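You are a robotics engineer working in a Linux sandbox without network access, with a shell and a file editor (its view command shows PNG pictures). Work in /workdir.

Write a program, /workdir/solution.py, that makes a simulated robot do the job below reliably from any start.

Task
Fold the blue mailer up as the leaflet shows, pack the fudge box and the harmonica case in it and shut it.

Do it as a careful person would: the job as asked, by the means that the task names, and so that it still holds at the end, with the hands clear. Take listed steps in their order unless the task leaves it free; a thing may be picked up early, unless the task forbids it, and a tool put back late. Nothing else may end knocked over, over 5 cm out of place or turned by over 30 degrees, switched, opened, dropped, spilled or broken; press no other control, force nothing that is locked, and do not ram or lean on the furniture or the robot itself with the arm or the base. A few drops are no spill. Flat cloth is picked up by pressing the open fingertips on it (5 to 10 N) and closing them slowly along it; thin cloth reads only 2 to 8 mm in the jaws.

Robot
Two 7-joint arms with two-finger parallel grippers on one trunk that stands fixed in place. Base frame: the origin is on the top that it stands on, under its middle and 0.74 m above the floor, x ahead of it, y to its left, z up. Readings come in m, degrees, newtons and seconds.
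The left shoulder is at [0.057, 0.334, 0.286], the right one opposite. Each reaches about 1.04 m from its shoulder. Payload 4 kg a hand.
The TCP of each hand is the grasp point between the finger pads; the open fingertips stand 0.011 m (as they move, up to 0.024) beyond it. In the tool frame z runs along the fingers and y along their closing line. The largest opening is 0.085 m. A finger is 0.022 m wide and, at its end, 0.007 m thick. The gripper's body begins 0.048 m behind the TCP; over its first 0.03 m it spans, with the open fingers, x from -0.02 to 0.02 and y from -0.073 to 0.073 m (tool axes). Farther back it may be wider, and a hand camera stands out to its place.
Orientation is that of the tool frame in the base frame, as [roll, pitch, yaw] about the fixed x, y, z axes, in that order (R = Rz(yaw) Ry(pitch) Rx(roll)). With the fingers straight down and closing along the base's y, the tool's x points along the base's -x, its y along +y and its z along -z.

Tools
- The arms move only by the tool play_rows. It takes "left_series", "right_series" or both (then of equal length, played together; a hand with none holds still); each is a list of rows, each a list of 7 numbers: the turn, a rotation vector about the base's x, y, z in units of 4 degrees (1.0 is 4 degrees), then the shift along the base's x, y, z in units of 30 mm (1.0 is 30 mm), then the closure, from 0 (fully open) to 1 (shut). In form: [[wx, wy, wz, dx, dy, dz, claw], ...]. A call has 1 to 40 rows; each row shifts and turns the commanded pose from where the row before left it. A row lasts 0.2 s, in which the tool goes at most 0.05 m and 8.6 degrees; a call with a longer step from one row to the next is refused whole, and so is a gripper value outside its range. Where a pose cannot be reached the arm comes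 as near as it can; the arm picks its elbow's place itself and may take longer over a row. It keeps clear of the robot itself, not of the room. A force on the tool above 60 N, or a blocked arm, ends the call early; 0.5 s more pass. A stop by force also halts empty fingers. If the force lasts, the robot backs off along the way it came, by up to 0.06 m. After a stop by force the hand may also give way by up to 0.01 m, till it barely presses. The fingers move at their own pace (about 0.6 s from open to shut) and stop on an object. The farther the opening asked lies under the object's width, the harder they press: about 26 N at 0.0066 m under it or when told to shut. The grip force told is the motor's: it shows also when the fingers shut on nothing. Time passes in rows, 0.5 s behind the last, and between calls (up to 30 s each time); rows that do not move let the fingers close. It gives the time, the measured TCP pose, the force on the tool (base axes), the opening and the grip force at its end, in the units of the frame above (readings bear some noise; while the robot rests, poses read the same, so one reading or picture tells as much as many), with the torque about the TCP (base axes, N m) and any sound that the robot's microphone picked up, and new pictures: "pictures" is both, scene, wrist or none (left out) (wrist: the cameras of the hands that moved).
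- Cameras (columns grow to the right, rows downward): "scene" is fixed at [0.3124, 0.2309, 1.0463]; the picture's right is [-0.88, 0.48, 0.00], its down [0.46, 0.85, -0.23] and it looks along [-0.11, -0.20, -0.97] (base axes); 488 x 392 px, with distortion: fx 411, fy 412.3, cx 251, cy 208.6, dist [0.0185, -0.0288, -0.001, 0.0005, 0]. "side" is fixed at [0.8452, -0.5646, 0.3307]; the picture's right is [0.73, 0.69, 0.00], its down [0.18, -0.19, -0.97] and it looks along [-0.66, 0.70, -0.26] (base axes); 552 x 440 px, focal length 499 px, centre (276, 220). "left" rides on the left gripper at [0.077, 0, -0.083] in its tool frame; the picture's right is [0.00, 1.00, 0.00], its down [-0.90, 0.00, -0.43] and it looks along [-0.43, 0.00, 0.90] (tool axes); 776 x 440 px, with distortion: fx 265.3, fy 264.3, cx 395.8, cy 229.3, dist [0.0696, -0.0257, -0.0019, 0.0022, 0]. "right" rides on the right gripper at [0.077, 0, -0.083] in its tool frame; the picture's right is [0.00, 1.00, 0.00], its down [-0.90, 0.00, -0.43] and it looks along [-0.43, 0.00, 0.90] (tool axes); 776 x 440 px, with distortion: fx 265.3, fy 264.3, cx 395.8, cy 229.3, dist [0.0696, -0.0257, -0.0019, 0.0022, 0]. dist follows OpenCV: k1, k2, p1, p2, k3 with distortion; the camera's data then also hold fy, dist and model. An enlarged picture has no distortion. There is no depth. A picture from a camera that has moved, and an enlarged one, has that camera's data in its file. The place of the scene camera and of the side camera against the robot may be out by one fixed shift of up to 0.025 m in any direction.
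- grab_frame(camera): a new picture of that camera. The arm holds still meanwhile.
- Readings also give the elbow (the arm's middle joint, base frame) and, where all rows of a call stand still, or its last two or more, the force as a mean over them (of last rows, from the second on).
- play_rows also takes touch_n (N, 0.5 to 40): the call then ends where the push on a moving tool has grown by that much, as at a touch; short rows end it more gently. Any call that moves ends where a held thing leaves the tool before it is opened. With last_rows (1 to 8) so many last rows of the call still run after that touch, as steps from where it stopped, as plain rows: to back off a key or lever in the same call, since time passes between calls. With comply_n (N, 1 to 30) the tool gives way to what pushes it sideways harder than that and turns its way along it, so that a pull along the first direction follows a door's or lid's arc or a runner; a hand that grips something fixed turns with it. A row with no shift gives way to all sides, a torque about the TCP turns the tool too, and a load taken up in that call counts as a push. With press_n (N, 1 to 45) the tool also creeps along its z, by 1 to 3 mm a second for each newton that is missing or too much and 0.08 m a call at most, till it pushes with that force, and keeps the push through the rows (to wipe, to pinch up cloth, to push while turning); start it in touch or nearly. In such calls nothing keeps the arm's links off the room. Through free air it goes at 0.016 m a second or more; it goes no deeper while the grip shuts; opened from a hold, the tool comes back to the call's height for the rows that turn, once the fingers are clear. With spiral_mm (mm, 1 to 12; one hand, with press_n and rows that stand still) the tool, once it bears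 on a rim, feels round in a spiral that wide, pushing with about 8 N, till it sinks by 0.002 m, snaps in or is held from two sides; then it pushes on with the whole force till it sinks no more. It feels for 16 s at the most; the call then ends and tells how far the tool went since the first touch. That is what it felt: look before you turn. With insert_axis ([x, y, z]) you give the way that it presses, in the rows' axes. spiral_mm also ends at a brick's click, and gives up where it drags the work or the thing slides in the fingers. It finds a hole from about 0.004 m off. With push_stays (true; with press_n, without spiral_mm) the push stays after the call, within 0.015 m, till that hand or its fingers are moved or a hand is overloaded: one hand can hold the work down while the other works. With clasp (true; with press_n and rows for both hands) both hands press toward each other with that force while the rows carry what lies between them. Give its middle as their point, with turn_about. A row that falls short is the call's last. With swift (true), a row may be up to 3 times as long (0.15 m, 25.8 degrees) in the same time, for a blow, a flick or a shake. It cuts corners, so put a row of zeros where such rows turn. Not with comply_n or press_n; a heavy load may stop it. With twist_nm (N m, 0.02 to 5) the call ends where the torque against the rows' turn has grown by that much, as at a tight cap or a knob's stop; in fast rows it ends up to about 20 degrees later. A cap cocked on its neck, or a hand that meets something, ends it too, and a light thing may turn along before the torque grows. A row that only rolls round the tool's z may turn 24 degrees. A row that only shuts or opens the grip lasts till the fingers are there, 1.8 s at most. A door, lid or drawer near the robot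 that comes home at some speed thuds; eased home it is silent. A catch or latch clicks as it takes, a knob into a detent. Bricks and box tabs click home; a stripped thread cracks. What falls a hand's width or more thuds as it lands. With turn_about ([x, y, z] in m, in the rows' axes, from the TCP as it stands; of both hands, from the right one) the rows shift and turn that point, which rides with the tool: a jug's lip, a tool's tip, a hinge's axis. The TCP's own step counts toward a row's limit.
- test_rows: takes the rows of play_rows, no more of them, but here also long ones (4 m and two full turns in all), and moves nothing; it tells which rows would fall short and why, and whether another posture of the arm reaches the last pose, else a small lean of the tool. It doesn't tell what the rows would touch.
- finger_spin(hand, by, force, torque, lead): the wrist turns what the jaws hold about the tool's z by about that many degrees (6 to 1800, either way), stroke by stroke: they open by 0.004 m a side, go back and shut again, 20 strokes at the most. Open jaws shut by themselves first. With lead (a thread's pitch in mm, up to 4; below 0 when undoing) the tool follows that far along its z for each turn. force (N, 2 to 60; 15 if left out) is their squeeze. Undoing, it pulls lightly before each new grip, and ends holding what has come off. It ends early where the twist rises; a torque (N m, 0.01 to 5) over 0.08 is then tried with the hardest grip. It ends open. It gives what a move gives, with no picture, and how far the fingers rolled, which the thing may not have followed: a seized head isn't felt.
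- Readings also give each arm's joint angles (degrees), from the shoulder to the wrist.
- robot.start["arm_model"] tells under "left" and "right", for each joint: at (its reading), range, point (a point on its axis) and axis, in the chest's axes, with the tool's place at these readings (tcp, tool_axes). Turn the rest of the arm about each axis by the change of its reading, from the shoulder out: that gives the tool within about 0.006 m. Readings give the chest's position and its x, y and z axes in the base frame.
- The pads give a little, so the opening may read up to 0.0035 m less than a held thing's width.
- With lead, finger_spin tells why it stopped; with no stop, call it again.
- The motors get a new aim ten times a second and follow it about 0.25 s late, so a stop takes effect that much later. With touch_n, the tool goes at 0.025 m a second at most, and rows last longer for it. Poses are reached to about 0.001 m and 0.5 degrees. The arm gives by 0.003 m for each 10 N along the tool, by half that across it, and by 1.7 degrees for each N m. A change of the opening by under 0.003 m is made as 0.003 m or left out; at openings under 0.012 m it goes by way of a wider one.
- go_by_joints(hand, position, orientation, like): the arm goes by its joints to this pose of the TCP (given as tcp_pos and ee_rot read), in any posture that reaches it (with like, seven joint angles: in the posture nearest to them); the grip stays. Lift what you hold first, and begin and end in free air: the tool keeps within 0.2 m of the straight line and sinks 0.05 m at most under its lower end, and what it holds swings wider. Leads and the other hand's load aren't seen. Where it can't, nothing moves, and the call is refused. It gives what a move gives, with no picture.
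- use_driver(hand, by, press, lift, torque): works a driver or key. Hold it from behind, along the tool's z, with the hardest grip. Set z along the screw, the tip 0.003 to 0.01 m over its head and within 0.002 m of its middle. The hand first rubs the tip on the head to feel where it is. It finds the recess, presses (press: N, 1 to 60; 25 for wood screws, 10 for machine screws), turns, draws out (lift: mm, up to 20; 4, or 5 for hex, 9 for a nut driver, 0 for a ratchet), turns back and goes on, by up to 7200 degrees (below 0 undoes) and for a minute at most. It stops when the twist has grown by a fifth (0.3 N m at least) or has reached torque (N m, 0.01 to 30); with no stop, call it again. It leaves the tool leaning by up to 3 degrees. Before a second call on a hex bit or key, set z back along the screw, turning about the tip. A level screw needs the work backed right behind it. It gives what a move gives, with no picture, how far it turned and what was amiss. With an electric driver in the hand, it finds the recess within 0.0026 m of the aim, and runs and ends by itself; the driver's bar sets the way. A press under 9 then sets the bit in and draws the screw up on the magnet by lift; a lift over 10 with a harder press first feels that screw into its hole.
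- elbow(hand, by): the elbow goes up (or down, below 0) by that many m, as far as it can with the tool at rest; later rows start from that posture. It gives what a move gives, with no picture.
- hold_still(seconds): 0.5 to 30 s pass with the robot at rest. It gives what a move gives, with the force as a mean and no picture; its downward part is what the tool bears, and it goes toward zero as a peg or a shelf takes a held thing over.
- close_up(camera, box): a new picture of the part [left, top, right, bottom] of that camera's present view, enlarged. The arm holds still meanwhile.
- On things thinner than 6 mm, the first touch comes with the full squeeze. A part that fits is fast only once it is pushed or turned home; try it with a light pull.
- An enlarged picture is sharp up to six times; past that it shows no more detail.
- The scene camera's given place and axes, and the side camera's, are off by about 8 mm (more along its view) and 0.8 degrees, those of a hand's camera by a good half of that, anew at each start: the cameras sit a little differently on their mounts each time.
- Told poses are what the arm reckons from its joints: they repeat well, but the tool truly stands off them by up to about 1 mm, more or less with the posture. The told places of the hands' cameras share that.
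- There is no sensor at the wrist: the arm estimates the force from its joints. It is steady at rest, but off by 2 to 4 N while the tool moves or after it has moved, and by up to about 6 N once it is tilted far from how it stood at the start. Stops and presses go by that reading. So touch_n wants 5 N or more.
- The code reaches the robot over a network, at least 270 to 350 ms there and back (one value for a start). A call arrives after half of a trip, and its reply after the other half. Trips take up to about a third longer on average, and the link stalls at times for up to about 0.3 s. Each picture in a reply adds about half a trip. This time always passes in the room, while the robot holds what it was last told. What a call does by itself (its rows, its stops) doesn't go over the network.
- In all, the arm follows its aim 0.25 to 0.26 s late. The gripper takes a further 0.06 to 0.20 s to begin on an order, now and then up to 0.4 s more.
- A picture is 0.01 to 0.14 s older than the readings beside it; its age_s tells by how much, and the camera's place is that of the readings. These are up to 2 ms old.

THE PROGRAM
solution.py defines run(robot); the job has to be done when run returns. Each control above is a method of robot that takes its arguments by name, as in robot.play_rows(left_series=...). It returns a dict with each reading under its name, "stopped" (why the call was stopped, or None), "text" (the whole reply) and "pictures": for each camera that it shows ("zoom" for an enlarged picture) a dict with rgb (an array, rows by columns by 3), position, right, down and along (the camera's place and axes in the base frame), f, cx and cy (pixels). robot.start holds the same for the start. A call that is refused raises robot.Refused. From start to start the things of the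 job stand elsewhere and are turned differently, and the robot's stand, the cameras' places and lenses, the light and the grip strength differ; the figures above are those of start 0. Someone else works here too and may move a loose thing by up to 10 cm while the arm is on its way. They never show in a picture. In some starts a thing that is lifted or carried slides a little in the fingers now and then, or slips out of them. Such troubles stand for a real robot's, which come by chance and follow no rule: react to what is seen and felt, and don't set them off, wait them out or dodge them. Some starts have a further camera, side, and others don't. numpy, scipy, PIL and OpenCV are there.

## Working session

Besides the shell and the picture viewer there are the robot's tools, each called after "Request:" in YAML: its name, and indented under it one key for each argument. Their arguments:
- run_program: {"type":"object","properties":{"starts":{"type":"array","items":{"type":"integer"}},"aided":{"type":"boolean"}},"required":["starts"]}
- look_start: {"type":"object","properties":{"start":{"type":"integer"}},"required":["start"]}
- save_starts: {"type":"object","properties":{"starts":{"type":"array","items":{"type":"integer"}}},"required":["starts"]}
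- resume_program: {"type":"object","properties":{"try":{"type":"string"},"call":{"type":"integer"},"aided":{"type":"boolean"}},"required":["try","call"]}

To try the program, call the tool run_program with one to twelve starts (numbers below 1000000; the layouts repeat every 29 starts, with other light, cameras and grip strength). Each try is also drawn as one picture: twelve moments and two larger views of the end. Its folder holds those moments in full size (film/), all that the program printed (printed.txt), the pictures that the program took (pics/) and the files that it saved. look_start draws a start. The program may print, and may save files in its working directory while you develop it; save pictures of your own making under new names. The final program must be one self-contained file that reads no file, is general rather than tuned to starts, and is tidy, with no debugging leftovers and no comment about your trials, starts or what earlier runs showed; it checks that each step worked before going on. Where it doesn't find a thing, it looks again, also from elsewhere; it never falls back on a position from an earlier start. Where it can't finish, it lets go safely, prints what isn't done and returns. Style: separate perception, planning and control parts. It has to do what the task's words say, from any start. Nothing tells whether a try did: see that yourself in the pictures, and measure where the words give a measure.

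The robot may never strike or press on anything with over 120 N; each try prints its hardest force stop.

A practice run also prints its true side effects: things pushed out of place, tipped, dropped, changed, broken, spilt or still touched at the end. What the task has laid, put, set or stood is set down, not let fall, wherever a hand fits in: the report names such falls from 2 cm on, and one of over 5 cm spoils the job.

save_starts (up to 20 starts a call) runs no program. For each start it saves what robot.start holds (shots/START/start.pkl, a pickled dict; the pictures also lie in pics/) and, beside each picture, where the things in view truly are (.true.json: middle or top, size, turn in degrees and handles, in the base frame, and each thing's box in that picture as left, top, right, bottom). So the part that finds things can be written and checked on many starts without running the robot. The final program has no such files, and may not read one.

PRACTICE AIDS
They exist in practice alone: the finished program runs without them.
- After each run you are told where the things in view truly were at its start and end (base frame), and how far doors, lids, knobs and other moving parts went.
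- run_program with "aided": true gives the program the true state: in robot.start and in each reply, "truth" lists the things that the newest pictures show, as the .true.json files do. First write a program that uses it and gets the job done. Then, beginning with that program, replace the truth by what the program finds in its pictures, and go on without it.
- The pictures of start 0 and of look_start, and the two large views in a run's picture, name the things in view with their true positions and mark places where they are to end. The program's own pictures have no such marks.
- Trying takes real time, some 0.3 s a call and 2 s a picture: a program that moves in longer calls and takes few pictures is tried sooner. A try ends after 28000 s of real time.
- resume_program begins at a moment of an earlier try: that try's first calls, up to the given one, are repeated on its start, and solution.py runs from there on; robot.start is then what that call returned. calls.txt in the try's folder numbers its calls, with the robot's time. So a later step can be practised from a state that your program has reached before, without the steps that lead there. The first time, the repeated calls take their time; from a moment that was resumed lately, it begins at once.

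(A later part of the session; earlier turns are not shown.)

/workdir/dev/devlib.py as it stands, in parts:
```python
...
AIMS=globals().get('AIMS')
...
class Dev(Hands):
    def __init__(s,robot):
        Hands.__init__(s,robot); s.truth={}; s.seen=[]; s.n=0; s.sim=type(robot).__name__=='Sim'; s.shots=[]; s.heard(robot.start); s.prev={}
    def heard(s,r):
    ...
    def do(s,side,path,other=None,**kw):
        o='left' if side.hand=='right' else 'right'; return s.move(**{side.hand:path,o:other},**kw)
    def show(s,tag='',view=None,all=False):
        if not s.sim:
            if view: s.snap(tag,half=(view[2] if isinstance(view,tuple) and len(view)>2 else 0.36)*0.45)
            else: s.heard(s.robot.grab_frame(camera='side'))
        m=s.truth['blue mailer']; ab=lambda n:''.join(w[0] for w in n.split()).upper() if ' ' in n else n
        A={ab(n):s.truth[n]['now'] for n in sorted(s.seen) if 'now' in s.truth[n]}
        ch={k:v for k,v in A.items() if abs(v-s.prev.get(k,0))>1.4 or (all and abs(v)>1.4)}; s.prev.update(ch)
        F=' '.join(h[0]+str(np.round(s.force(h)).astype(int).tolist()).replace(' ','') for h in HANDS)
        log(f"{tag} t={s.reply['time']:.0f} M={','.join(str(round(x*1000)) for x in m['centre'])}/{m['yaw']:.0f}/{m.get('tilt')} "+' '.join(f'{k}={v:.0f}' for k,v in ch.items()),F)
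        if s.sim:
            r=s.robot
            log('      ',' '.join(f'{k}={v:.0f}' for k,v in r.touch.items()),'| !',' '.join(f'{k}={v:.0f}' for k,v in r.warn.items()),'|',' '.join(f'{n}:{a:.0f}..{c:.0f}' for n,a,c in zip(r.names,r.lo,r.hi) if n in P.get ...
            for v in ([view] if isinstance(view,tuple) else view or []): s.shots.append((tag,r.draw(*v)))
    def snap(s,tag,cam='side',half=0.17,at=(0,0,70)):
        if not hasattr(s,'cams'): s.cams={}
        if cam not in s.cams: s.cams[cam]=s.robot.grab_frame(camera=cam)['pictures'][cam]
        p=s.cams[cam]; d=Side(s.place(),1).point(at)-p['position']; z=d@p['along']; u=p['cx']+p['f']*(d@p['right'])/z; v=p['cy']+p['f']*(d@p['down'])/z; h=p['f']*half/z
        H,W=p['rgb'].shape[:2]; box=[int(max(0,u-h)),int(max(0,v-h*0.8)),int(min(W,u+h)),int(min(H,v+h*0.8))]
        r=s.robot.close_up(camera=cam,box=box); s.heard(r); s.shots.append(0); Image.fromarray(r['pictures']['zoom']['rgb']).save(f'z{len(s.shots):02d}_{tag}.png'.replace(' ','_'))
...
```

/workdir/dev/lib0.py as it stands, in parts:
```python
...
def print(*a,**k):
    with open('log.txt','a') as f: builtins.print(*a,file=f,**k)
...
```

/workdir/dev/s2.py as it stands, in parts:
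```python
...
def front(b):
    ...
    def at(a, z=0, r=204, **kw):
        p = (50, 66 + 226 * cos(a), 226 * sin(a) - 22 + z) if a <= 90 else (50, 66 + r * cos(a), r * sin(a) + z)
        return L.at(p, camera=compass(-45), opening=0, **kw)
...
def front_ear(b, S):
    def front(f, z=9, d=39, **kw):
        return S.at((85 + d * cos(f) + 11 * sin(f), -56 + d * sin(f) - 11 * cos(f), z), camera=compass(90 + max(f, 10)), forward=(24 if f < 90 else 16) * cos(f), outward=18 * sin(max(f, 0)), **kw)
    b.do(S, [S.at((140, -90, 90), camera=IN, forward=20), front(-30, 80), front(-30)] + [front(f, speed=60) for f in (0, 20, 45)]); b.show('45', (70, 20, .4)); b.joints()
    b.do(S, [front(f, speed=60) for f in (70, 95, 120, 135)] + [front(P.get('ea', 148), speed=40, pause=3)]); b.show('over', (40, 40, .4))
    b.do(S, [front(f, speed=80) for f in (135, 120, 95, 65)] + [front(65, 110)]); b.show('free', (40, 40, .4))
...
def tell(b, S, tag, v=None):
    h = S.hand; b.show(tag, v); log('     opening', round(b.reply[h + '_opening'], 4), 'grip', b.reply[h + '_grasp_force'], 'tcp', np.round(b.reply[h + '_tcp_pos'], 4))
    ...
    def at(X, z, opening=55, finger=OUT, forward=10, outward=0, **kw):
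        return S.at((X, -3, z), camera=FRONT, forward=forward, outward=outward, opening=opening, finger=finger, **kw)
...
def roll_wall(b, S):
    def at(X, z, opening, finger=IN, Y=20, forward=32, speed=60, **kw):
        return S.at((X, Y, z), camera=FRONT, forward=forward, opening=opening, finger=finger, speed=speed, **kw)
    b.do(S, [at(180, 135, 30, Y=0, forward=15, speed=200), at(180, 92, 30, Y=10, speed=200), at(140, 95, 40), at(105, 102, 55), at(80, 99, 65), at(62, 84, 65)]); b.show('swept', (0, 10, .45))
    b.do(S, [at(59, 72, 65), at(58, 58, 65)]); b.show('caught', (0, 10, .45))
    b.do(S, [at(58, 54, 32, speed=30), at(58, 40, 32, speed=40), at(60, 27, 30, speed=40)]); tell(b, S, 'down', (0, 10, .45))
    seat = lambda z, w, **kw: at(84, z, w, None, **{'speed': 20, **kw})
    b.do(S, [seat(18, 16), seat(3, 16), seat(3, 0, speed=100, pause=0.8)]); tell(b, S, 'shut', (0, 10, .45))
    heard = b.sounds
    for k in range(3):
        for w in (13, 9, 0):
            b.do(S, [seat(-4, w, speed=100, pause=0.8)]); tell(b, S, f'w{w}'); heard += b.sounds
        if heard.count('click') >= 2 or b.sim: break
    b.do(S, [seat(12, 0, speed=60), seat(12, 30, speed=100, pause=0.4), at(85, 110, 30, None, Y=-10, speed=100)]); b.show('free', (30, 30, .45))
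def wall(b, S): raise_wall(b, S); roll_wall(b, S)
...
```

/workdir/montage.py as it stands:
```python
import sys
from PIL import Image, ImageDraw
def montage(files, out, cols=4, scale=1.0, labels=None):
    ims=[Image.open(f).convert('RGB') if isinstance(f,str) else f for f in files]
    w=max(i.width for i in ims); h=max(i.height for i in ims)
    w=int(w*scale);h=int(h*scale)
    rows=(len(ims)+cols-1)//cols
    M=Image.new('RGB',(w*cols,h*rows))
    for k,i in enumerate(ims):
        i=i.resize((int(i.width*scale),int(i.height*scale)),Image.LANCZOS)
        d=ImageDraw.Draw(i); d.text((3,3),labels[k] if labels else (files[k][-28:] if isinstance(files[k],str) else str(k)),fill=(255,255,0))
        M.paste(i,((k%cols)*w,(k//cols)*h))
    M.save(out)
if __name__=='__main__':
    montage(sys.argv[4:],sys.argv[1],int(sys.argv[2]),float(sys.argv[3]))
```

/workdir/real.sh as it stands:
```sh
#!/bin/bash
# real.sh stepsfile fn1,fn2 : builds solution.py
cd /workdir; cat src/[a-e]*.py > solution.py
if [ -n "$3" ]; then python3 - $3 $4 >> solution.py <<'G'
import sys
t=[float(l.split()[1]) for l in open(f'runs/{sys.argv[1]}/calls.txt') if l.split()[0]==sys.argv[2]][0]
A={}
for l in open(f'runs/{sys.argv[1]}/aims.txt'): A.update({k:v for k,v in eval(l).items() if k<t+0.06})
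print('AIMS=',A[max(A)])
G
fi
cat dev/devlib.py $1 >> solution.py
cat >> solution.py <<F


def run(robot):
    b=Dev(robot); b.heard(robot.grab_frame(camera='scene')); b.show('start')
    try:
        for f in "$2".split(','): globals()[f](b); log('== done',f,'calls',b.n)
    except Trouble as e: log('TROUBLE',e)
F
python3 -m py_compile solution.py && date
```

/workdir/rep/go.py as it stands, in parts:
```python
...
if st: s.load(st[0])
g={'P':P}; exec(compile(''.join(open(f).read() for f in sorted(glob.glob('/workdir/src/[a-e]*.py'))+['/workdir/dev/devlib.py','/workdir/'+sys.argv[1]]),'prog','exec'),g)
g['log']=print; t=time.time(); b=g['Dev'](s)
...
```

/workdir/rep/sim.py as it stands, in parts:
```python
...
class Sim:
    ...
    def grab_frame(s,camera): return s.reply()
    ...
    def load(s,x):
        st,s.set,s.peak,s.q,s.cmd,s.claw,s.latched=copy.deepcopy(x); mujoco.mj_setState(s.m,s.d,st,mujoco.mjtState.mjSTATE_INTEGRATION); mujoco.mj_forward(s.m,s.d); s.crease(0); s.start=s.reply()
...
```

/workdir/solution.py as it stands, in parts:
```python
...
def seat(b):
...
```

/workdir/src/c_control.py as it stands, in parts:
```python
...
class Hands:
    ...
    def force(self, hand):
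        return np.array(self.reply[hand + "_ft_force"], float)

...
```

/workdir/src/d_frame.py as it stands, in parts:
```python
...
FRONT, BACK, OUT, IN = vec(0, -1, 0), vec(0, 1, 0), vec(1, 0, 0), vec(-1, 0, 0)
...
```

```bash
cd /workdir; python3 - <<'E'
s=open('dev/s2.py').read()
s=s.replace("[S.at((140, -90, 90), camera=IN, forward=20), front(-30, 80), front(-30)]","[S.at((140, -100, 100), camera=IN, forward=20), front(-60, 85, 55), front(-60, 9, 55), front(-30)]")
open('dev/s2.py','w').write(s)
E
python3 rep/go.py dev/s2.py fn=ears2,wall2,swap3,wall1 load=k4 save=k5 cols=6 2>&1 | grep -v "^     opening" | cut -c1-200
```

```text
swapped t=140 M=270,9,2/90/0  l[0,0,34] r[0,0,0]
       r:pad->base=19 r:pad+>LOW=17 l:pad+>base=18 l:pad->ROW=18 | !  | 
45 t=148 M=270,10,2/90/0 BW=65 FW=82 LFE=43 l[0,0,32] r[2,-1,-1]
       l:pad+>base=18 l:pad->ROW=17 r:link+>LFE=1 r:pad->LFE=3 | !  | 
   q [[30, 38, -21, 131, 28, 19, -74], [-19, 66, -70, 120, 56, 50, 52]]
over t=154 M=270,10,2/90/0 FW=73 LFE=148 lid=-1 l[0,0,32] r[-1,-2,-1]
       l:pad+>base=18 r:pad->LFE=3 l:pad->ROW=17 r:pad+>LFE=2 | ! right j4=4 | 
free t=158 M=270,10,2/90/0 LFE=85 l[0,0,32] r[0,0,0]
       l:pad+>base=18 r:pad+>LFE=2 r:pad->LFE=1 l:pad->ROW=17 | ! right j4=4 | 
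behind t=164 M=270,10,2/90/0 LBE=0 l[0,0,32] r[0,0,0]
       l:pad+>base=18 l:pad->ROW=17 | !  | 
over t=171 M=270,10,2/90/0 BW=70 LBE=152 l[0,0,32] r[2,-2,-1]
       l:pad+>base=18 l:pad->ROW=17 r:pad->LBE=4 l:plug>RLW=1 r:pad+>LBE=4 | !  | 
free t=174 M=270,10,2/90/0 BW=66 LBE=88 l[0,0,32] r[0,0,0]
       l:pad+>base=18 r:pad+>LBE=2 l:pad->ROW=17 r:pad->LBE=1 | !  | 
65 t=181 M=270,10,2/90/0 LIW=54 LWT=11 l[0,1,33] r[0,-4,3]
       l:pad+>base=18 l:pad->ROW=18 r:pad+>table=20 r:pad+>LIW=14 | !  | 
let go t=182 M=270,10,2/90/0 LIW=26 LWT=1 l[0,1,32] r[0,0,0]
       l:pad+>base=18 l:pad->ROW=17 r:pad+>LIW=4 | !  | 
90 t=186 M=270,10,2/90/0 LIW=72 LOW=5 LWT=11 l[0,1,34] r[-1,-3,2]
       l:pad+>base=18 l:pad->ROW=17 r:pad+>LIW=6 | !  | 
pinched t=188 M=270,10,2/90/0 BW=68 LIW=74 l[0,1,32] r[1,-3,2]
       l:pad+>base=18 l:pad->ROW=17 r:pad+>LIW=82 r:pad->LIW=42 | !  | 
raised t=194 M=270,10,2/90/0 LFE=89 LIW=8 LOW=87 LWT=-4 l[0,1,32] r[1,-3,6]
       l:pad+>base=21 l:pad->ROW=17 r:pad+>LIW=91 r:pad->LIW=88 | !  | 
free t=197 M=270,10,2/90/0 LFE=85 LIW=31 LOW=46 LWT=1 l[0,1,34] r[0,0,0]
       l:pad+>base=19 l:pad->ROW=16 r:pad+>LIW=32 r:pad->LIW=29 | !  | 
swept t=201 M=270,10,2/90/0 LBE=89 LFE=89 LIW=69 LOW=89 LWT=11 l[0,1,33] r[0,0,5]
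       l:pad+>base=19 l:pad->ROW=17 r:pad->LIW=5 r:link->LIW=2 r:heel->LIW=3 | !  | 
caught t=202 M=269,10,1/90/0 LIW=113 l[0,1,34] r[-1,0,5]
       l:pad+>base=18 l:pad->ROW=17 r:pad->LIW=7 | !  | 
down t=205 M=269,10,2/90/0 LIW=121 LWT=33 l[0,1,35] r[-1,0,6]
       l:pad+>base=19 l:pad->ROW=18 r:pad->LIW=11 r:pad+>LOW=5 r:pad+>LWT=3 r:heel+>LOW=1 | !  | 
   TXT heard: click, click
shut t=208 M=269,10,2/89/0 FW=74 LIW=92 LOW=90 LWT=89 lid=-2 l[-1,1,35] r[0,-2,19]
       l:pad+>base=20 l:pad->ROW=18 r:heel+>LOW=14 r:pad+>LOW=27 r:pad->LIW=11 r:pad->base=29 r:heel->LIW=13 | !  | 
w13 t=210 M=269,10,1/89/0  l[-1,0,37] r[2,-4,35]
       l:pad+>base=28 r:pad->base=36 l:pad->ROW=20 r:heel+>LOW=14 r:pad+>LOW=13 r:heel->LIW=13 r:pad->LIW=11 | !  | 
w9 t=212 M=269,10,1/89/0  l[-1,2,35] r[0,0,35]
       l:pad+>base=28 r:pad->base=35 l:pad->ROW=21 r:heel->LIW=2 r:pad->LIW=4 r:heel+>LOW=4 r:pad+>LOW=6 | !  | 
w0 t=214 M=269,10,1/89/0 BW=66 l[-1,1,38] r[-3,-3,38]
       l:pad+>base=26 r:pad->base=33 l:pad->ROW=21 r:heel+>LOW=15 r:heel->LIW=13 r:pad->LIW=11 r:pad+>LOW=21 | !  | 
free t=217 M=269,10,2/89/0 LIW=90 LWT=87 l[0,1,33] r[0,0,0]
       l:pad+>base=20 r:pad->base=33 l:pad->ROW=20 r:heel+>LOW=16 r:pad+>LOW=15 r:heel->LIW=14 r:pad->LIW=13 | !  | 
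swapped t=223 M=269,10,2/89/0 FW=76 LIW=92 LWT=88 l[0,0,0] r[0,-3,14]
       l:pad+>base=18 l:pad->ROW=18 r:pad+>LOW=35 r:pad->LIW=23 r:heel+>LOW=30 r:heel->LIW=18 | !  | 
65 t=229 M=269,7,2/89/0 RIW=52 RWT=11 l[0,5,4] r[0,-6,13]
       r:heel+>LOW=32 r:pad+>LOW=39 r:heel->LIW=18 r:pad->LIW=23 l:pad->table=19 l:pad->RIW=13 | !  | 
let go t=231 M=269,7,2/89/0 RIW=24 RWT=1 l[0,0,0] r[0,-3,12]
       l:pad->RIW=5 r:heel+>LOW=32 r:pad+>LOW=38 r:heel->LIW=16 r:pad->LIW=17 | !  | 
90 t=234 M=269,7,2/89/0 FW=78 RIW=70 ROW=4 RWT=11 l[0,3,2] r[0,-7,14]
       r:heel+>LOW=31 r:pad+>LOW=38 r:heel->LIW=16 r:pad->LIW=17 l:pad->RIW=7 | !  | 
pinched t=237 M=269,9,2/89/0 BW=64 RIW=74 ROW=6 l[0,-6,1] r[0,0,12]
       l:pad->RIW=37 r:heel+>LOW=31 r:pad+>LOW=37 r:heel->LIW=17 r:pad->LIW=24 l:pad+>RIW=66 | !  | 
raised t=242 M=269,10,2/89/0 RFE=89 RIW=7 ROW=87 RWT=-4 l[0,3,-1] r[0,-1,12]
       l:pad+>RIW=32 l:pad->RIW=35 r:heel+>LOW=16 r:pad+>LOW=15 r:heel->LIW=15 r:pad->LIW=23 | !  | 
free t=245 M=269,10,2/89/0 RFE=85 RIW=30 ROW=48 RWT=1 l[0,0,0] r[0,-1,12]
       l:pad+>RIW=29 l:pad->RIW=31 r:heel+>LOW=14 r:pad+>LOW=14 r:heel->LIW=14 r:pad->LIW=16 | !  | 
swept t=249 M=268,10,2/90/0 RFE=90 RIW=66 ROW=90 RWT=12 l[0,0,6] r[0,-2,12]
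       r:heel+>LOW=14 r:pad+>LOW=13 r:heel->LIW=14 r:pad->LIW=17 l:pad+>RIW=5 l:link+>RIW=3 l:heel+>RIW=2 | !  | 
caught t=250 M=268,10,2/90/0 RIW=113 l[0,0,6] r[-1,-2,12]
       l:pad+>RIW=7 r:heel+>LOW=14 r:pad+>LOW=14 r:heel->LIW=15 r:pad->LIW=13 | !  | 
down t=253 M=268,10,2/90/0 RIW=121 RWT=33 l[0,-1,6] r[-1,-2,13]
       l:pad+>RIW=11 r:heel+>LOW=14 r:pad+>LOW=14 r:heel->LIW=15 r:pad->LIW=14 l:pad->ROW=5 l:pad->RWT=3 l:heel->ROW=0 | !  | 
   TXT heard: click, click
shut t=257 M=267,11,2/89/0 RIW=91 RWT=89 l[1,4,17] r[-2,1,12]
       l:heel->ROW=3 l:pad->ROW=27 l:pad+>RIW=6 r:heel+>LOW=14 r:pad+>LOW=14 r:heel->LIW=15 r:pad->LIW=14 l:pad+>base=31 l:heel+>RIW=2 | !  | 
w13 t=258 M=267,10,1/89/0  l[3,4,34] r[-4,3,20]
       l:pad+>base=44 l:pad->ROW=27 l:heel+>RIW=2 l:pad+>RIW=2 r:heel+>LOW=14 r:pad+>LOW=14 r:heel->LIW=16 r:pad->LIW=15 | !  | 
w9 t=260 M=267,10,1/89/0  l[2,2,33] r[-4,1,18]
       l:pad+>base=36 l:pad+>RIW=1 r:heel+>LOW=14 r:pad+>LOW=18 r:heel->LIW=14 r:pad->LIW=14 l:pad->ROW=5 | !  | 
w0 t=262 M=267,11,1/90/0  l[1,4,34] r[-2,6,14]
       l:pad+>base=36 l:pad->ROW=24 l:pad+>RIW=2 r:heel+>LOW=13 r:pad+>LOW=18 r:heel->LIW=14 r:pad->LIW=14 l:heel->ROW=7 l:heel+>RIW=2 | !  | 
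free t=265 M=268,10,2/89/0  l[0,0,0] r[0,2,11]
       l:pad+>base=29 l:heel->ROW=9 l:pad->ROW=22 l:heel+>RIW=6 l:pad+>RIW=5 r:heel+>LOW=18 r:pad+>LOW=17 r:heel->LIW=14 r:pad->LIW=19 | !  | 
wall 34s
```

```bash
cd /workdir; python3 - <<'E'
s=open('dev/s2.py').read()
s=s.replace("def at(X, z, opening, finger=IN, Y=20, forward=32,","def at(X, z, opening, finger=IN, Y=28, forward=36,")
a=s.index("    b.do(S, [seat(18, 16)"); b=s.index("    b.do(S, [seat(12, 0, speed=60)")
s=s[:a]+'''    z = 14; b.do(S, [seat(22, 16), seat(z, 16), seat(z, 0, speed=100, pause=0.8)]); tell(b, S, 'shut', (0, 10, .45))
    heard = b.sounds
    for k in range(3):
        for w in (13, 9, 0):
            if b.force(S.hand)[2] < 38 and z > -5: z -= min(8, (42 - b.force(S.hand)[2]) / 3)
            b.do(S, [seat(z, w, speed=100, pause=0.8)]); tell(b, S, f'w{w} z{z:.0f}'); heard += b.sounds
        if heard.count('click') >= 2 or b.sim: break
'''+s[b:].replace("seat(12, 0, speed=60), seat(12, 30,","seat(16, 0, speed=60), seat(16, 30,")
open('dev/s2.py','w').write(s)
s=open('dev/devlib.py').read()
s=s.replace("s.shots=[]; s.heard","s.shots=[]; s.cam='side' if s.sim or 'side' in robot.start['pictures'] or AIMS and not globals().get('NOSIDE') else 'scene'; s.heard")
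s=s.replace("s.robot.grab_frame(camera='side')","s.robot.grab_frame(camera=s.cam)").replace("def snap(s,tag,cam='side',half=0.17,at=(0,0,70)):\n","def snap(s,tag,cam=None,half=0.17,at=(0,0,70)):\n        cam=cam or s.cam\n")
open('dev/devlib.py','w').write(s)
E
python3 rep/go.py dev/s2.py fn=ears2,wall2,swap3,wall1 load=k4 save=k5 cols=6 2>&1 | grep -v "^     opening" | grep -A1 -E "shut|w13|free" | cut -c1-200 | tail -22
python3 - <<'E'
import json,pickle
for n in range(29):
    t=json.load(open(f'/workdir/shots/{n}/pics/000_scene.true.json')); t=t['things'] if isinstance(t,dict) else t
    d={x['name']:x for x in t}; s=pickle.load(open(f'/workdir/shots/{n}/start.pkl','rb'))
    f=lambda k:(f"{d[k]['centre'][0]:.2f},{d[k]['centre'][1]:.2f}/{d[k]['yaw']:.0f}" if k in d else '-')
    print(n,f('blue mailer'),'F',f('fudge box'),'H',f('harmonica case'),'side' if 'side' in s['pictures'] else '', [round(x,2) for x in s['pictures']['scene']['position']])
E
```

```text
--
free t=197 M=270,10,2/90/0 LFE=85 LIW=31 LOW=46 LWT=1 l[0,1,34] r[0,0,0]
       l:pad+>base=19 l:pad->ROW=16 r:pad+>LIW=32 r:pad->LIW=29 | !  | 
--
shut t=208 M=269,10,2/89/0 LIW=92 LWT=89 l[0,0,33] r[0,-1,8]
       l:pad+>base=19 l:pad->ROW=17 r:link+>LOW=3 r:pad->LIW=15 r:heel+>LOW=15 r:pad+>LOW=17 r:heel->LIW=14 | !  | 
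w13 z6 t=210 M=269,10,1/89/0 FW=74 LIW=90 LWT=87 lid=-2 l[0,1,33] r[0,0,10]
       l:pad+>base=18 l:pad->ROW=18 r:heel+>LOW=13 r:pad+>LOW=13 r:heel->LIW=14 r:pad->LIW=11 r:pad->base=18 | !  | 
--
free t=217 M=268,9,2/89/0 LIW=90 l[0,0,34] r[0,0,0]
       l:pad+>base=21 r:pad->base=29 l:pad->ROW=24 r:heel+>LOW=15 r:pad+>LOW=20 r:heel->LIW=10 r:pad->LIW=8 | !  | 
--
free t=245 M=268,10,2/89/0 RFE=85 RIW=30 ROW=48 RWT=1 l[0,0,0] r[0,2,11]
       l:pad+>RIW=28 l:pad->RIW=31 r:heel+>LOW=14 r:pad+>LOW=14 r:heel->LIW=14 r:pad->LIW=16 | !  | 
--
shut t=256 M=267,9,2/89/0 RIW=91 RWT=89 l[1,5,9] r[-2,-2,14]
       l:link->ROW=2 l:pad+>RIW=21 r:heel+>LOW=14 r:pad+>LOW=13 r:heel->LIW=13 r:pad->LIW=14 l:pad->ROW=26 l:heel->ROW=17 l:heel+>RIW=18 | !  | 
w13 z6 t=258 M=266,9,2/89/0  l[0,0,11] r[-2,-2,12]
       l:heel->ROW=14 l:pad->ROW=14 l:heel+>RIW=12 l:pad+>RIW=11 r:heel+>LOW=14 r:pad+>LOW=14 r:heel->LIW=13 r:pad->LIW=14 l:pad+>base=12 | !  | 
--
free t=265 M=267,9,2/89/0 RIW=90 l[0,0,0] r[0,0,9]
       l:pad+>base=36 l:heel->ROW=9 l:pad->ROW=21 l:heel+>RIW=8 l:pad+>RIW=7 r:heel+>LOW=14 r:pad+>LOW=18 r:heel->LIW=14 r:pad->LIW=16 | !  | 
0 0.24,0.01/57 F 0.22,-0.31/-24 H 0.26,0.39/-53 side [np.float64(0.31), np.float64(0.23), np.float64(1.05)]
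1 0.20,0.12/95 F 0.14,-0.21/-21 H 0.26,0.43/45 side [np.float64(0.44), np.float64(0.29), np.float64(1.04)]
2 0.23,0.03/107 F 0.17,-0.30/-90 H 0.25,0.41/-93 side [np.float64(0.46), np.float64(0.23), np.float64(1.37)]
3 0.20,-0.03/116 F 0.17,-0.40/-115 H 0.20,0.25/-13 side [np.float64(0.47), np.float64(-0.13), np.float64(1.35)]
4 0.16,0.12/116 F 0.12,-0.22/-155 H 0.20,0.46/-137 side [np.float64(0.34), np.float64(0.25), np.float64(1.13)]
5 0.21,-0.02/114 F 0.26,-0.31/29 H 0.29,0.27/4 side [np.float64(0.32), np.float64(-0.2), np.float64(1.0)]
6 0.17,0.15/88 F 0.07,-0.17/-34 H 0.26,0.48/123 side [np.float64(0.36), np.float64(0.32), np.float64(1.06)]
7 0.24,0.10/119 F 0.23,-0.32/112 H 0.21,0.44/-16 side [np.float64(-0.12), np.float64(0.35), np.float64(1.35)]
8 0.26,0.06/119 F 0.21,-0.35/-89 H 0.28,0.41/75 side [np.float64(0.52), np.float64(0.17), np.float64(1.02)]
9 0.22,0.10/97 F 0.07,-0.21/-32 H 0.26,0.40/96 side [np.float64(0.36), np.float64(0.25), np.float64(1.01)]
10 0.26,0.10/83 F 0.10,-0.21/55 H 0.18,0.35/180 side [np.float64(0.02), np.float64(-0.16), np.float64(0.98)]
11 0.16,0.19/82 F 0.01,-0.14/157 H 0.20,0.48/-42 side [np.float64(0.4), np.float64(0.47), np.float64(1.06)]
12 0.22,-0.02/88 F 0.18,-0.35/39 H 0.29,0.33/147 side [np.float64(0.34), np.float64(-0.12), np.float64(1.05)]
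13 0.18,0.14/81 F 0.07,-0.15/-65 H 0.21,0.47/119 side [np.float64(0.3), np.float64(0.12), np.float64(1.07)]
14 0.26,-0.04/75 F 0.27,-0.34/-63 H 0.23,0.33/113 side [np.float64(0.5), np.float64(0.23), np.float64(1.34)]
15 0.17,-0.11/81 F 0.18,-0.39/-15 H 0.01,0.17/94 side [np.float64(0.41), np.float64(-0.31), np.float64(1.06)]
16 0.15,0.08/102 F 0.20,-0.30/-93 H 0.22,0.34/-155 side [np.float64(0.48), np.float64(0.09), np.float64(1.0)]
17 0.21,-0.03/101 F 0.23,-0.38/-129 H 0.25,0.28/-138 side [np.float64(0.37), np.float64(-0.22), np.float64(1.03)]
18 0.21,0.12/93 F 0.04,-0.15/-2 H 0.22,0.43/171 side [np.float64(0.37), np.float64(0.37), np.float64(1.06)]
19 0.24,0.06/95 F 0.00,-0.21/74 H 0.24,0.36/4 side [np.float64(0.48), np.float64(0.4), np.float64(1.34)]
20 0.24,-0.02/116 F 0.22,-0.39/14 H 0.19,0.36/167 side [np.float64(0.53), np.float64(0.1), np.float64(1.36)]
21 0.11,0.15/88 F 0.10,-0.20/158 H 0.00,0.45/-157 side [np.float64(0.39), np.float64(0.08), np.float64(1.01)]
22 0.26,-0.09/105 F 0.25,-0.45/115 H 0.11,0.15/-84 side [np.float64(0.54), np.float64(-0.28), np.float64(0.99)]
23 0.24,0.07/63 F 0.18,-0.21/165 H 0.28,0.41/97 side [np.float64(0.49), np.float64(0.08), np.float64(1.0)]
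24 0.22,-0.03/125 F 0.26,-0.38/-7 H 0.32,0.24/-92 side [np.float64(0.48), np.float64(-0.05), np.float64(1.36)]
25 0.21,-0.05/82 F 0.21,-0.41/-134 H 0.08,0.22/40 side [np.float64(0.51), np.float64(-0.22), np.float64(1.04)]
26 0.21,-0.07/96 F 0.20,-0.40/70 H 0.26,0.36/-174 side [np.float64(0.38), np.float64(-0.12), np.float64(1.05)]
27 0.24,0.01/128 F 0.27,-0.32/84 H 0.28,0.40/91 side [np.float64(0.45), np.float64(0.02), np.float64(1.05)]
28 0.24,0.07/70 F 0.26,-0.30/102 H 0.17,0.43/134 side [np.float64(0.38), np.float64(0.32), np.float64(1.17)]
```

```bash
cd /workdir; ./real.sh dev/s2.py park,front,swing,back,front2,ears1,ears2,wall2,swap3,wall1
```

```text
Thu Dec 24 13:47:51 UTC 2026
```

Request:
run_program:
  starts: [12,2]
  aided: true

```text
start 12: the program ran to its end; ended at 267 s after 114 calls; force stops 1, the hardest at 77 N; side effects: gift box is still touched; gift box right side is still touched; gift box left inner is still touched; picture: runs/039_start12/film.png
truly, at the start (base frame, m): blue mailer middle [0.217, -0.021, 0.002], turned 88.0 degrees; fudge box middle [0.185, -0.355, 0.011], turned 39.0 degrees; blue mailer inside top [0.213, -0.021, 0.003], turned 88.0 degrees; harmonica case middle [0.286, 0.326, 0.011], turned 147.0 degrees; blue mailer left front ear middle [0.299, -0.132, 0.002], turned to -0.0 degrees (shut 90.0, open 0.0); blue mailer right front ear middle [0.305, 0.085, 0.002], turned to -0.0 degrees (shut 90.0, open 0.0); blue mailer left inner wall middle [0.212, -0.213, 0.002], turned to 0.0 degrees (shut 90.0, open 0.0); blue mailer left wall top middle [0.213, -0.178, 0.002], turned to 0.0 degrees (shut 90.0, open 0.0); blue mailer right inner wall middle [0.223, 0.171, 0.002], turned to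 0.0 degrees (shut 90.0, open 0.0); blue mailer right wall top middle [0.222, 0.136, 0.002], turned to 0.0 degrees (shut 90.0, open 0.0); blue mailer right outer wall middle [0.221, 0.1, 0.002], turned to -0.0 degrees (shut 90.0, open 0.0); blue mailer front wall middle [0.303, -0.024, 0.002], turned to 0.0 degrees (shut 90.0, open 0.0); blue mailer left outer wall middle [0.214, -0.142, 0.002], turned to -0.0 degrees (shut 90.0, open 0.0); blue mailer right back ear middle [0.135, 0.09, 0.002], turned to 0.0 degrees (shut 90.0, open 0.0); blue mailer left back ear middle [0.129, -0.127, 0.002], turned to 0.0 degrees (shut 90.0, open 0.0)
truly, at the end (base frame, m): blue mailer middle [0.274, 0.018, 0.002], turned 90.0 degrees; fudge box middle [0.185, -0.355, 0.011], turned 39.0 degrees; blue mailer inside top [0.27, 0.018, 0.003], turned 90.0 degrees; harmonica case middle [0.286, 0.326, 0.011], turned 147.0 degrees; blue mailer right back ear middle [0.236, 0.104, 0.037], turned to 85.8 degrees (shut 90.0, open 0.0); blue mailer left inner wall middle [0.274, -0.099, 0.061], turned to 45.0 degrees (shut 90.0, open 0.0); blue mailer right outer wall middle [0.274, 0.139, 0.002], turned to -0.0 degrees (shut 90.0, open 0.0); blue mailer right front ear middle [0.311, 0.103, 0.037], turned to 89.1 degrees (shut 90.0, open 0.0); blue mailer left front ear middle [0.312, -0.076, 0.037], turned to 69.0 degrees (shut 90.0, open 0.0); blue mailer left back ear middle [0.236, -0.069, 0.037], turned to 86.6 degrees (shut 90.0, open 0.0); blue mailer left wall top middle [0.274, -0.126, 0.039], turned to 67.5 degrees (shut 90.0, open 0.0); blue mailer left outer wall middle [0.274, -0.099, 0.019], turned to 31.3 degrees (shut 90.0, open 0.0); blue mailer right wall top middle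 [0.274, 0.175, 0.002], turned to 0.5 degrees (shut 90.0, open 0.0); blue mailer left lid wing middle [0.192, -0.083, 0.116], turned to 0.0 degrees (shut 90.0, open 0.0); blue mailer back wall middle [0.212, 0.018, 0.033], turned to 76.7 degrees (shut 90.0, open 0.0); blue mailer right inner wall middle [0.274, 0.21, 0.002], turned to -0.0 degrees (shut 90.0, open 0.0)
truly, parts that move: blue mailer left front ear turns from 90 (shut) to 0 (open) degrees: -0 at the start, -18.8 to 148.6 on the way, 69 at the end; blue mailer right front ear turns from 90 (shut) to 0 (open) degrees: -0 at the start, -18.8 to 154.4 on the way, 89.1 at the end; blue mailer left inner wall turns from 90 (shut) to 0 (open) degrees: 0 at the start, 0 to 120.6 on the way, 45 at the end; blue mailer left wall top turns from 90 (shut) to 0 (open) degrees: 0 at the start, -3.3 to 78.4 on the way, 67.5 at the end; blue mailer right inner wall turns from 90 (shut) to 0 (open) degrees: 0 at the start, 0 to 0 on the way, -0 at the end; blue mailer right wall top turns from 90 (shut) to 0 (open) degrees: 0 at the start, 0 to 0.5 on the way, 0.5 at the end; blue mailer right outer wall turns from 90 (shut) to 0 (open) degrees: -0 at the start, -0 to 1.8 on the way, -0 at the end; blue mailer front wall turns from 90 (shut) to 0 (open) degrees: 0 at the start, -6.1 to 143.4 on the way, 70.9 at the end

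start 2: the program ran to its end; ended at 276 s after 114 calls; force stops 1, the hardest at 70 N; side effects: gift box is still touched; gift box right side is still touched; picture: runs/039_start2/film.png
truly, at the start (base frame, m): blue mailer middle [0.226, 0.034, 0.002], turned 107.0 degrees; fudge box middle [0.174, -0.298, 0.011], turned -90.0 degrees; blue mailer inside top [0.222, 0.033, 0.003], turned 107.0 degrees; harmonica case middle [0.246, 0.406, 0.011], turned -93.0 degrees; blue mailer left front ear middle [0.339, -0.045, 0.002], turned to -0.0 degrees (shut 90.0, open 0.0); blue mailer left wall top middle [0.272, -0.116, 0.002], turned to 0.0 degrees (shut 90.0, open 0.0); blue mailer left outer wall middle [0.261, -0.082, 0.002], turned to -0.0 degrees (shut 90.0, open 0.0); blue mailer left inner wall middle [0.282, -0.15, 0.002], turned to 0.0 degrees (shut 90.0, open 0.0); blue mailer front wall middle [0.309, 0.059, 0.002], turned to 0.0 degrees (shut 90.0, open 0.0); blue mailer right front ear middle [0.276, 0.163, 0.002], turned to -0.0 degrees (shut 90.0, open 0.0); blue mailer left back ear middle [0.176, -0.095, 0.002], turned to 0.0 degrees (shut 90.0, open 0.0); blue mailer right inner wall middle [0.171, 0.218, 0.002], turned to 0.0 degrees (shut 90.0, open 0.0); blue mailer back wall middle [0.143, 0.009, 0.002], turned to -0.0 degrees (shut 90.0, open 0.0); blue mailer right wall top middle [0.181, 0.184, 0.002], turned to 0.0 degrees (shut 90.0, open 0.0); blue mailer right outer wall middle [0.191, 0.15, 0.002], turned to -0.0 degrees (shut 90.0, open 0.0); blue mailer left lid wing middle [0.091, -0.112, 0.002], turned to 0.0 degrees (shut 90.0, open 0.0)
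truly, at the end (base frame, m): blue mailer middle [0.27, 0.034, 0.002], turned 90.0 degrees; fudge box middle [0.174, -0.298, 0.011], turned -90.0 degrees; blue mailer inside top [0.266, 0.034, 0.003], turned 90.0 degrees; harmonica case middle [0.246, 0.406, 0.011], turned -93.0 degrees; blue mailer left inner wall middle [0.27, -0.084, 0.073], turned to 42.6 degrees (shut 90.0, open 0.0); blue mailer right back ear middle [0.234, 0.12, 0.037], turned to 88.4 degrees (shut 90.0, open 0.0); blue mailer left wall top middle [0.27, -0.105, 0.046], turned to 49.6 degrees (shut 90.0, open 0.0); blue mailer right outer wall middle [0.27, 0.155, 0.002], turned to -0.0 degrees (shut 90.0, open 0.0); blue mailer left outer wall middle [0.27, -0.079, 0.022], turned to 38.9 degrees (shut 90.0, open 0.0); blue mailer right front ear middle [0.306, 0.123, 0.036], turned to 82.0 degrees (shut 90.0, open 0.0); blue mailer left front ear middle [0.306, -0.053, 0.036], turned to 82.9 degrees (shut 90.0, open 0.0); blue mailer left back ear middle [0.234, -0.053, 0.037], turned to 85.3 degrees (shut 90.0, open 0.0); blue mailer back wall middle [0.21, 0.034, 0.034], turned to 78.5 degrees (shut 90.0, open 0.0); blue mailer left lid wing middle [0.192, -0.067, 0.116], turned to 0.3 degrees (shut 90.0, open 0.0); blue mailer right wall top middle [0.27, 0.191, 0.002], turned to 0.6 degrees (shut 90.0, open 0.0); blue mailer front wall middle [0.33, 0.034, 0.033], turned to 80.6 degrees (shut 90.0, open 0.0)
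truly, parts that move: blue mailer left front ear turns from 90 (shut) to 0 (open) degrees: -0 at the start, -23.5 to 148.1 on the way, 82.9 at the end; blue mailer left wall top turns from 90 (shut) to 0 (open) degrees: 0 at the start, -3.2 to 57.9 on the way, 49.6 at the end; blue mailer left outer wall turns from 90 (shut) to 0 (open) degrees: -0 at the start, -0.1 to 92.4 on the way, 38.9 at the end; blue mailer left inner wall turns from 90 (shut) to 0 (open) degrees: 0 at the start, 0 to 123.6 on the way, 42.6 at the end; blue mailer front wall turns from 90 (shut) to 0 (open) degrees: 0 at the start, -6.9 to 145.1 on the way, 80.6 at the end; blue mailer right front ear turns from 90 (shut) to 0 (open) degrees: -0 at the start, -23.5 to 144.4 on the way, 82 at the end; blue mailer left back ear turns from 90 (shut) to 0 (open) degrees: 0 at the start, -6.7 to 154.5 on the way, 85.3 at the end; blue mailer right inner wall turns from 90 (shut) to 0 (open) degrees: 0 at the start, 0 to 0 on the way, -0 at the end
```

```bash
cd /workdir; for d in $(ls -d runs/* | tail -2); do echo $d; cat $d/log.txt | cut -c1-170; done
```

```text
runs/039_start12
start t=0 M=217,-21,2/88/0  l[0,0,0] r[0,0,0]
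   q [[21, 8, -12, 120, 2, 52, -34], [-5, 12, -43, 119, 10, 53, -44]]
== done park calls 4
45 t=19 M=217,-21,2/89/0 FW=43 l[10,2,2] r[0,-4,32]
free t=30 M=216,-20,2/89/0 FW=65 l[2,1,0] r[-1,-3,31]
== done front calls 12
pinch t=37 M=217,-20,2/89/0 FW=81 l[1,0,1] r[0,-3,31]
swing t=50 M=210,11,55/90/97 BW=96 FW=-6 lid=2 l[3,2,3] r[0,-4,31]
down t=62 M=272,9,2/90/0 BW=42 FW=80 l[1,-1,3] r[0,2,-1]
let go t=69 M=272,9,2/90/0 FW=28 l[3,-1,0] r[-4,1,35]
== done swing calls 26
behind t=75 M=273,9,2/90/0 lid=-1 l[0,-1,-1] r[-4,1,36]
90 t=80 M=273,9,2/90/0 BW=88 lid=5 l[-1,-1,-2] r[-4,1,36]
135 t=84 M=273,9,2/90/0 BW=135 lid=8 l[2,0,1] r[-4,1,36]
over t=90 M=273,9,2/90/0 BW=139 LBE=-7 RBE=-7 l[2,-1,3] r[-4,1,36]
free t=95 M=273,9,2/90/0 BW=79 LBE=-1 lid=1 RBE=-1 l[0,-2,-2] r[-3,1,36]
== done back calls 36
over t=113 M=273,9,2/90/0 FW=143 LFE=-19 RFE=-19 l[7,-1,8] r[-2,0,28]
free t=116 M=273,9,2/90/0 FW=83 LFE=-6 RFE=-6 l[2,-1,-1] r[-2,0,28]
== done front2 calls 43
45 t=124 M=273,9,2/90/0 RFE=44 l[4,0,-1] r[-2,-1,28]
   q [[-15, 53, -53, 120, 36, 37, 73], [29, 38, -26, 128, 31, 24, -80]]
over t=132 M=273,9,2/90/0 FW=77 RFE=154 l[0,-1,-2] r[-2,0,28]
free t=136 M=273,9,2/90/0 RFE=89 l[2,-1,0] r[-2,0,28]
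behind t=143 M=273,9,2/90/0  l[3,0,0] r[-2,0,28]
over t=150 M=273,9,2/90/0 RBE=151 l[2,0,1] r[-1,-1,27]
free t=154 M=273,9,2/90/0 BW=72 RBE=86 l[2,-2,-2] r[-2,-1,28]
== done ears1 calls 55
   STOP stopped in row 3 (right hand): the held thing left the tool; the commanded pose is now the
swapped t=161 M=273,9,2/90/0  l[3,0,30] r[0,1,-1]
45 t=169 M=273,9,2/90/0 LFE=44 l[3,0,30] r[3,1,-2]
   q [[36, 35, -12, 131, 10, 18, -56], [-20, 69, -74, 119, 59, 54, 49]]
over t=176 M=273,9,2/90/0 FW=71 LFE=149 l[3,0,30] r[-1,-1,-2]
free t=180 M=273,9,2/90/0 LFE=85 l[3,0,30] r[0,1,-1]
behind t=187 M=273,9,2/90/0  l[3,0,30] r[0,2,-3]
over t=195 M=273,9,2/90/0 BW=77 LBE=152 l[3,0,30] r[0,1,0]
free t=198 M=273,9,2/90/0 BW=72 LBE=87 l[3,0,30] r[1,1,-2]
== done ears2 calls 71
65 t=206 M=273,9,2/90/0 LIW=55 LWT=8 l[3,0,30] r[1,-6,4]
let go t=208 M=273,9,2/90/0 LIW=25 LWT=-0 l[3,0,30] r[0,2,0]
90 t=211 M=273,9,2/90/0 LIW=66 LOW=9 LWT=12 l[3,0,30] r[0,-1,0]
pinched t=215 M=273,9,2/90/0 LIW=69 LWT=11 l[3,0,30] r[0,5,-1]
raised t=220 M=273,9,4/90/2 LFE=88 LIW=6 LOW=86 LWT=-3 ROW=2 l[2,-1,32] r[2,-1,-3]
free t=224 M=273,9,2/90/0 LFE=85 LIW=27 LWT=1 ROW=-0 l[2,1,31] r[1,2,-3]
swept t=229 M=273,9,2/90/0 LBE=103 LFE=102 LIW=62 LOW=94 LWT=12 l[2,1,31] r[-1,0,3]
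caught t=231 M=273,9,2/90/0 LBE=89 LFE=89 LIW=116 LOW=88 LWT=10 l[2,1,31] r[0,2,1]
down t=235 M=273,9,2/90/0 LIW=119 LOW=90 LWT=29 l[2,1,31] r[0,4,20]
     opening 0.0327 grip 10.2 tcp [ 0.2597 -0.0647  0.0549]
shut t=239 M=273,9,2/90/0 LIW=116 LWT=45 l[2,1,31] r[0,13,33]
     opening 0.0249 grip 30.3 tcp [ 0.2601 -0.0693  0.048 ]
w13 z11 t=241 M=273,9,2/90/0 LWT=48 l[2,1,30] r[-1,11,38]
     opening 0.0225 grip 28.4 tcp [ 0.2601 -0.0702  0.0467]
w9 z9 t=243 M=273,9,2/90/0 BW=74 LWT=50 l[2,1,31] r[0,9,38]
     opening 0.0204 grip 29.6 tcp [ 0.26   -0.0712  0.0457]
w0 z9 t=245 M=273,9,2/90/0  l[2,1,31] r[0,9,36]
     opening 0.0201 grip 27.1 tcp [ 0.2601 -0.0715  0.045 ]
w13 z7 t=248 M=273,9,2/90/0 LWT=52 l[2,1,30] r[0,8,31]
     opening 0.0201 grip 23.0 tcp [ 0.2604 -0.0716  0.0407]
w9 z4 t=250 M=273,9,2/90/0 BW=76 LIW=112 LWT=46 l[2,1,30] r[-1,11,38]
     opening 0.0291 grip 34.9 tcp [ 0.2602 -0.0682  0.0402]
w0 z4 t=252 M=273,9,2/90/0  l[2,0,30] r[-1,11,38]
     opening 0.0288 grip 34.4 tcp [ 0.2603 -0.0684  0.0401]
w13 z4 t=255 M=273,9,2/90/0  l[2,0,30] r[-3,10,35]
     opening 0.0279 grip 34.8 tcp [ 0.2603 -0.0687  0.0399]
w9 z2 t=257 M=273,9,2/90/0 LIW=114 l[2,0,30] r[-2,8,43]
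     opening 0.0267 grip 34.1 tcp [ 0.2604 -0.0691  0.0396]
w0 z2 t=259 M=273,9,2/90/0 BW=77 LWT=49 l[2,0,30] r[-4,8,41]
     opening 0.0255 grip 34.8 tcp [ 0.2605 -0.0696  0.0392]
free t=263 M=273,8,2/90/0 LBE=87 LFE=85 LIW=68 LOW=50 LWT=28 l[2,0,30] r[0,3,-3]
== done wall2 calls 112
   STOP stopped in row 11 (right hand): the force on the tool passed its limit at 77 N (the readin
stopped t=266 M=274,18,2/90/0 BW=77 LBE=87 LFE=69 LIW=45 LOW=31 LWT=68 RBE=86 RFE=89 l[0,-1,6] r[-1,1,-1]
TROUBLE force stop
runs/039_start2
start t=0 M=226,34,2/107/0  l[0,0,0] r[0,0,0]
   q [[49, 8, 19, 121, -3, 52, -28], [37, 8, 6, 120, -1, 52, -30]]
== done park calls 4
45 t=20 M=224,34,2/107/0 FW=42 l[10,8,7] r[-4,-2,27]
free t=31 M=224,34,2/107/0 FW=65 l[2,1,1] r[-3,-1,27]
== done front calls 12
pinch t=39 M=224,34,2/107/0 FW=81 l[0,0,1] r[-3,-2,27]
swing t=53 M=207,11,55/91/97 BW=97 FW=-7 lid=2 l[4,4,3] r[-2,-2,28]
down t=65 M=268,10,2/90/0 BW=46 FW=79 lid=0 l[-1,2,4] r[0,0,4]
let go t=72 M=269,11,2/90/0 FW=28 l[0,3,-1] r[-2,2,31]
== done swing calls 26
behind t=78 M=269,11,2/90/0  l[1,-2,2] r[-2,2,32]
90 t=82 M=269,11,2/90/0 BW=87 lid=5 l[-1,1,2] r[-2,2,31]
135 t=87 M=269,11,2/90/0 BW=135 lid=7 l[-1,0,3] r[-2,1,31]
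over t=92 M=269,11,2/90/0 BW=139 LBE=-7 RBE=-7 l[3,1,4] r[-2,2,31]
free t=98 M=269,11,2/90/0 BW=79 LBE=-1 lid=1 RBE=-1 l[0,0,0] r[-2,1,31]
== done back calls 36
over t=115 M=269,11,2/90/0 FW=145 LFE=-24 RFE=-24 l[5,2,7] r[-4,0,25]
free t=118 M=269,11,2/90/0 FW=84 LFE=-9 RFE=-9 l[0,2,2] r[-4,0,25]
== done front2 calls 43
45 t=126 M=269,11,2/90/0 RFE=45 l[2,-1,-1] r[-4,0,24]
   q [[-7, 45, -38, 122, 15, 30, 96], [44, 35, -6, 128, -2, 20, -47]]
over t=133 M=269,11,2/90/0 FW=70 RFE=144 l[-2,0,0] r[-4,0,24]
free t=138 M=269,11,2/90/0 RFE=82 l[-2,-1,0] r[-4,0,24]
behind t=145 M=269,11,2/90/0  l[0,2,0] r[-4,0,24]
over t=153 M=269,11,2/90/0 BW=77 RBE=155 l[0,1,3] r[-4,0,24]
free t=156 M=269,11,2/90/0 BW=73 RBE=89 l[0,0,0] r[-4,0,24]
== done ears1 calls 55
   STOP stopped in row 3 (right hand): the held thing left the tool; the commanded pose is now the
swapped t=164 M=270,11,2/90/0 lid=-1 l[-5,5,35] r[-2,1,2]
45 t=172 M=270,11,2/90/0 LFE=46 l[-5,5,35] r[1,0,2]
   q [[44, 34, -3, 132, -6, 18, -41], [-6, 48, -43, 120, 22, 32, 85]]
over t=179 M=270,11,2/90/0 FW=77 LFE=148 l[-5,5,35] r[-2,-1,0]
free t=184 M=270,11,2/90/0 LFE=85 l[-4,4,35] r[-1,2,3]
behind t=191 M=270,11,2/90/0  l[-4,4,35] r[-1,3,3]
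over t=199 M=270,11,2/90/0 BW=77 LBE=154 l[-4,5,35] r[1,2,2]
free t=202 M=270,11,2/90/0 BW=72 LBE=88 l[-4,5,35] r[-1,2,1]
== done ears2 calls 71
65 t=210 M=270,11,2/90/0 LIW=52 LOW=4 LWT=11 l[-4,5,35] r[-1,-4,8]
let go t=212 M=270,11,2/90/0 LIW=25 LOW=-0 LWT=0 l[-4,5,35] r[-2,0,1]
90 t=216 M=270,11,2/90/0 LIW=67 LOW=8 LWT=12 l[-4,5,35] r[-2,0,4]
pinched t=219 M=270,11,2/90/0 LIW=71 LWT=10 l[-4,5,35] r[-1,6,1]
raised t=225 M=270,11,4/90/1 LFE=89 LIW=6 LOW=87 LWT=-3 l[-5,4,35] r[0,1,0]
free t=229 M=270,11,2/90/0 LFE=85 LIW=28 LWT=1 l[-4,4,35] r[-1,0,3]
swept t=234 M=270,11,2/90/0 LBE=97 LFE=100 LIW=65 LOW=92 LWT=12 l[-4,5,35] r[-2,2,6]
caught t=236 M=270,11,2/90/0 LBE=90 LFE=90 LIW=114 LOW=90 l[-4,5,35] r[-4,2,6]
down t=240 M=270,10,2/90/0 LIW=120 LWT=29 l[-4,4,35] r[-3,1,17]
     opening 0.0328 grip 7.2 tcp [ 0.257  -0.0633  0.0526]
shut t=244 M=270,10,2/90/0 LWT=48 l[-4,5,35] r[-2,6,29]
     opening 0.0195 grip 22.5 tcp [ 0.2573 -0.0701  0.0452]
w13 z10 t=247 M=270,10,2/90/0 BW=74 LIW=116 LWT=45 l[-4,4,34] r[-2,12,28]
     opening 0.0273 grip 28.8 tcp [ 0.2574 -0.0674  0.0409]
w9 z5 t=249 M=270,10,2/90/0 LIW=114 LWT=46 l[-4,4,35] r[0,9,40]
     opening 0.0275 grip 28.4 tcp [ 0.2574 -0.0674  0.0408]
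w0 z5 t=251 M=270,10,2/90/0  l[-4,4,35] r[-1,9,40]
     opening 0.0265 grip 28.4 tcp [ 0.2574 -0.0678  0.0404]
w13 z5 t=255 M=271,10,2/90/0 BW=76 LIW=122 LWT=44 l[-4,4,35] r[-3,6,40]
     opening 0.0216 grip 26.1 tcp [ 0.2578 -0.0698  0.0402]
w9 z5 t=257 M=271,10,2/90/0  l[-4,4,34] r[-3,6,40]
     opening 0.0208 grip 24.7 tcp [ 0.2579 -0.0701  0.04  ]
w0 z5 t=260 M=271,10,2/90/0 BW=78 LIW=124 LWT=48 l[-4,4,35] r[-2,3,39]
     opening 0.0168 grip 27.7 tcp [ 0.2579 -0.0714  0.039 ]
w13 z5 t=263 M=271,10,2/90/0 LIW=121 LWT=51 l[-4,4,35] r[-3,3,34]
     opening 0.0164 grip 6.9 tcp [ 0.258  -0.0717  0.0382]
w9 z2 t=265 M=271,10,2/90/0 BW=80 LWT=53 l[-3,4,34] r[-3,1,38]
     opening 0.0145 grip 15.2 tcp [ 0.2582 -0.0722  0.0376]
w0 z1 t=268 M=271,10,2/90/0 LWT=58 l[-3,4,34] r[-5,-3,44]
     opening 0.0097 grip 28.4 tcp [ 0.2585 -0.0745  0.0369]
free t=272 M=271,10,2/90/0 LFE=85 LIW=72 LOW=51 LWT=31 l[-3,4,34] r[-2,2,2]
== done wall2 calls 112
   STOP stopped in row 11 (right hand): the force on the tool passed its limit at 70 N (the readin
stopped t=276 M=270,34,2/90/0 BW=78 FW=81 LBE=85 LFE=83 LIW=43 LOW=39 LWT=50 RBE=88 RFE=82 l[0,1,7] r[-2,1,-1]
TROUBLE force stop
```

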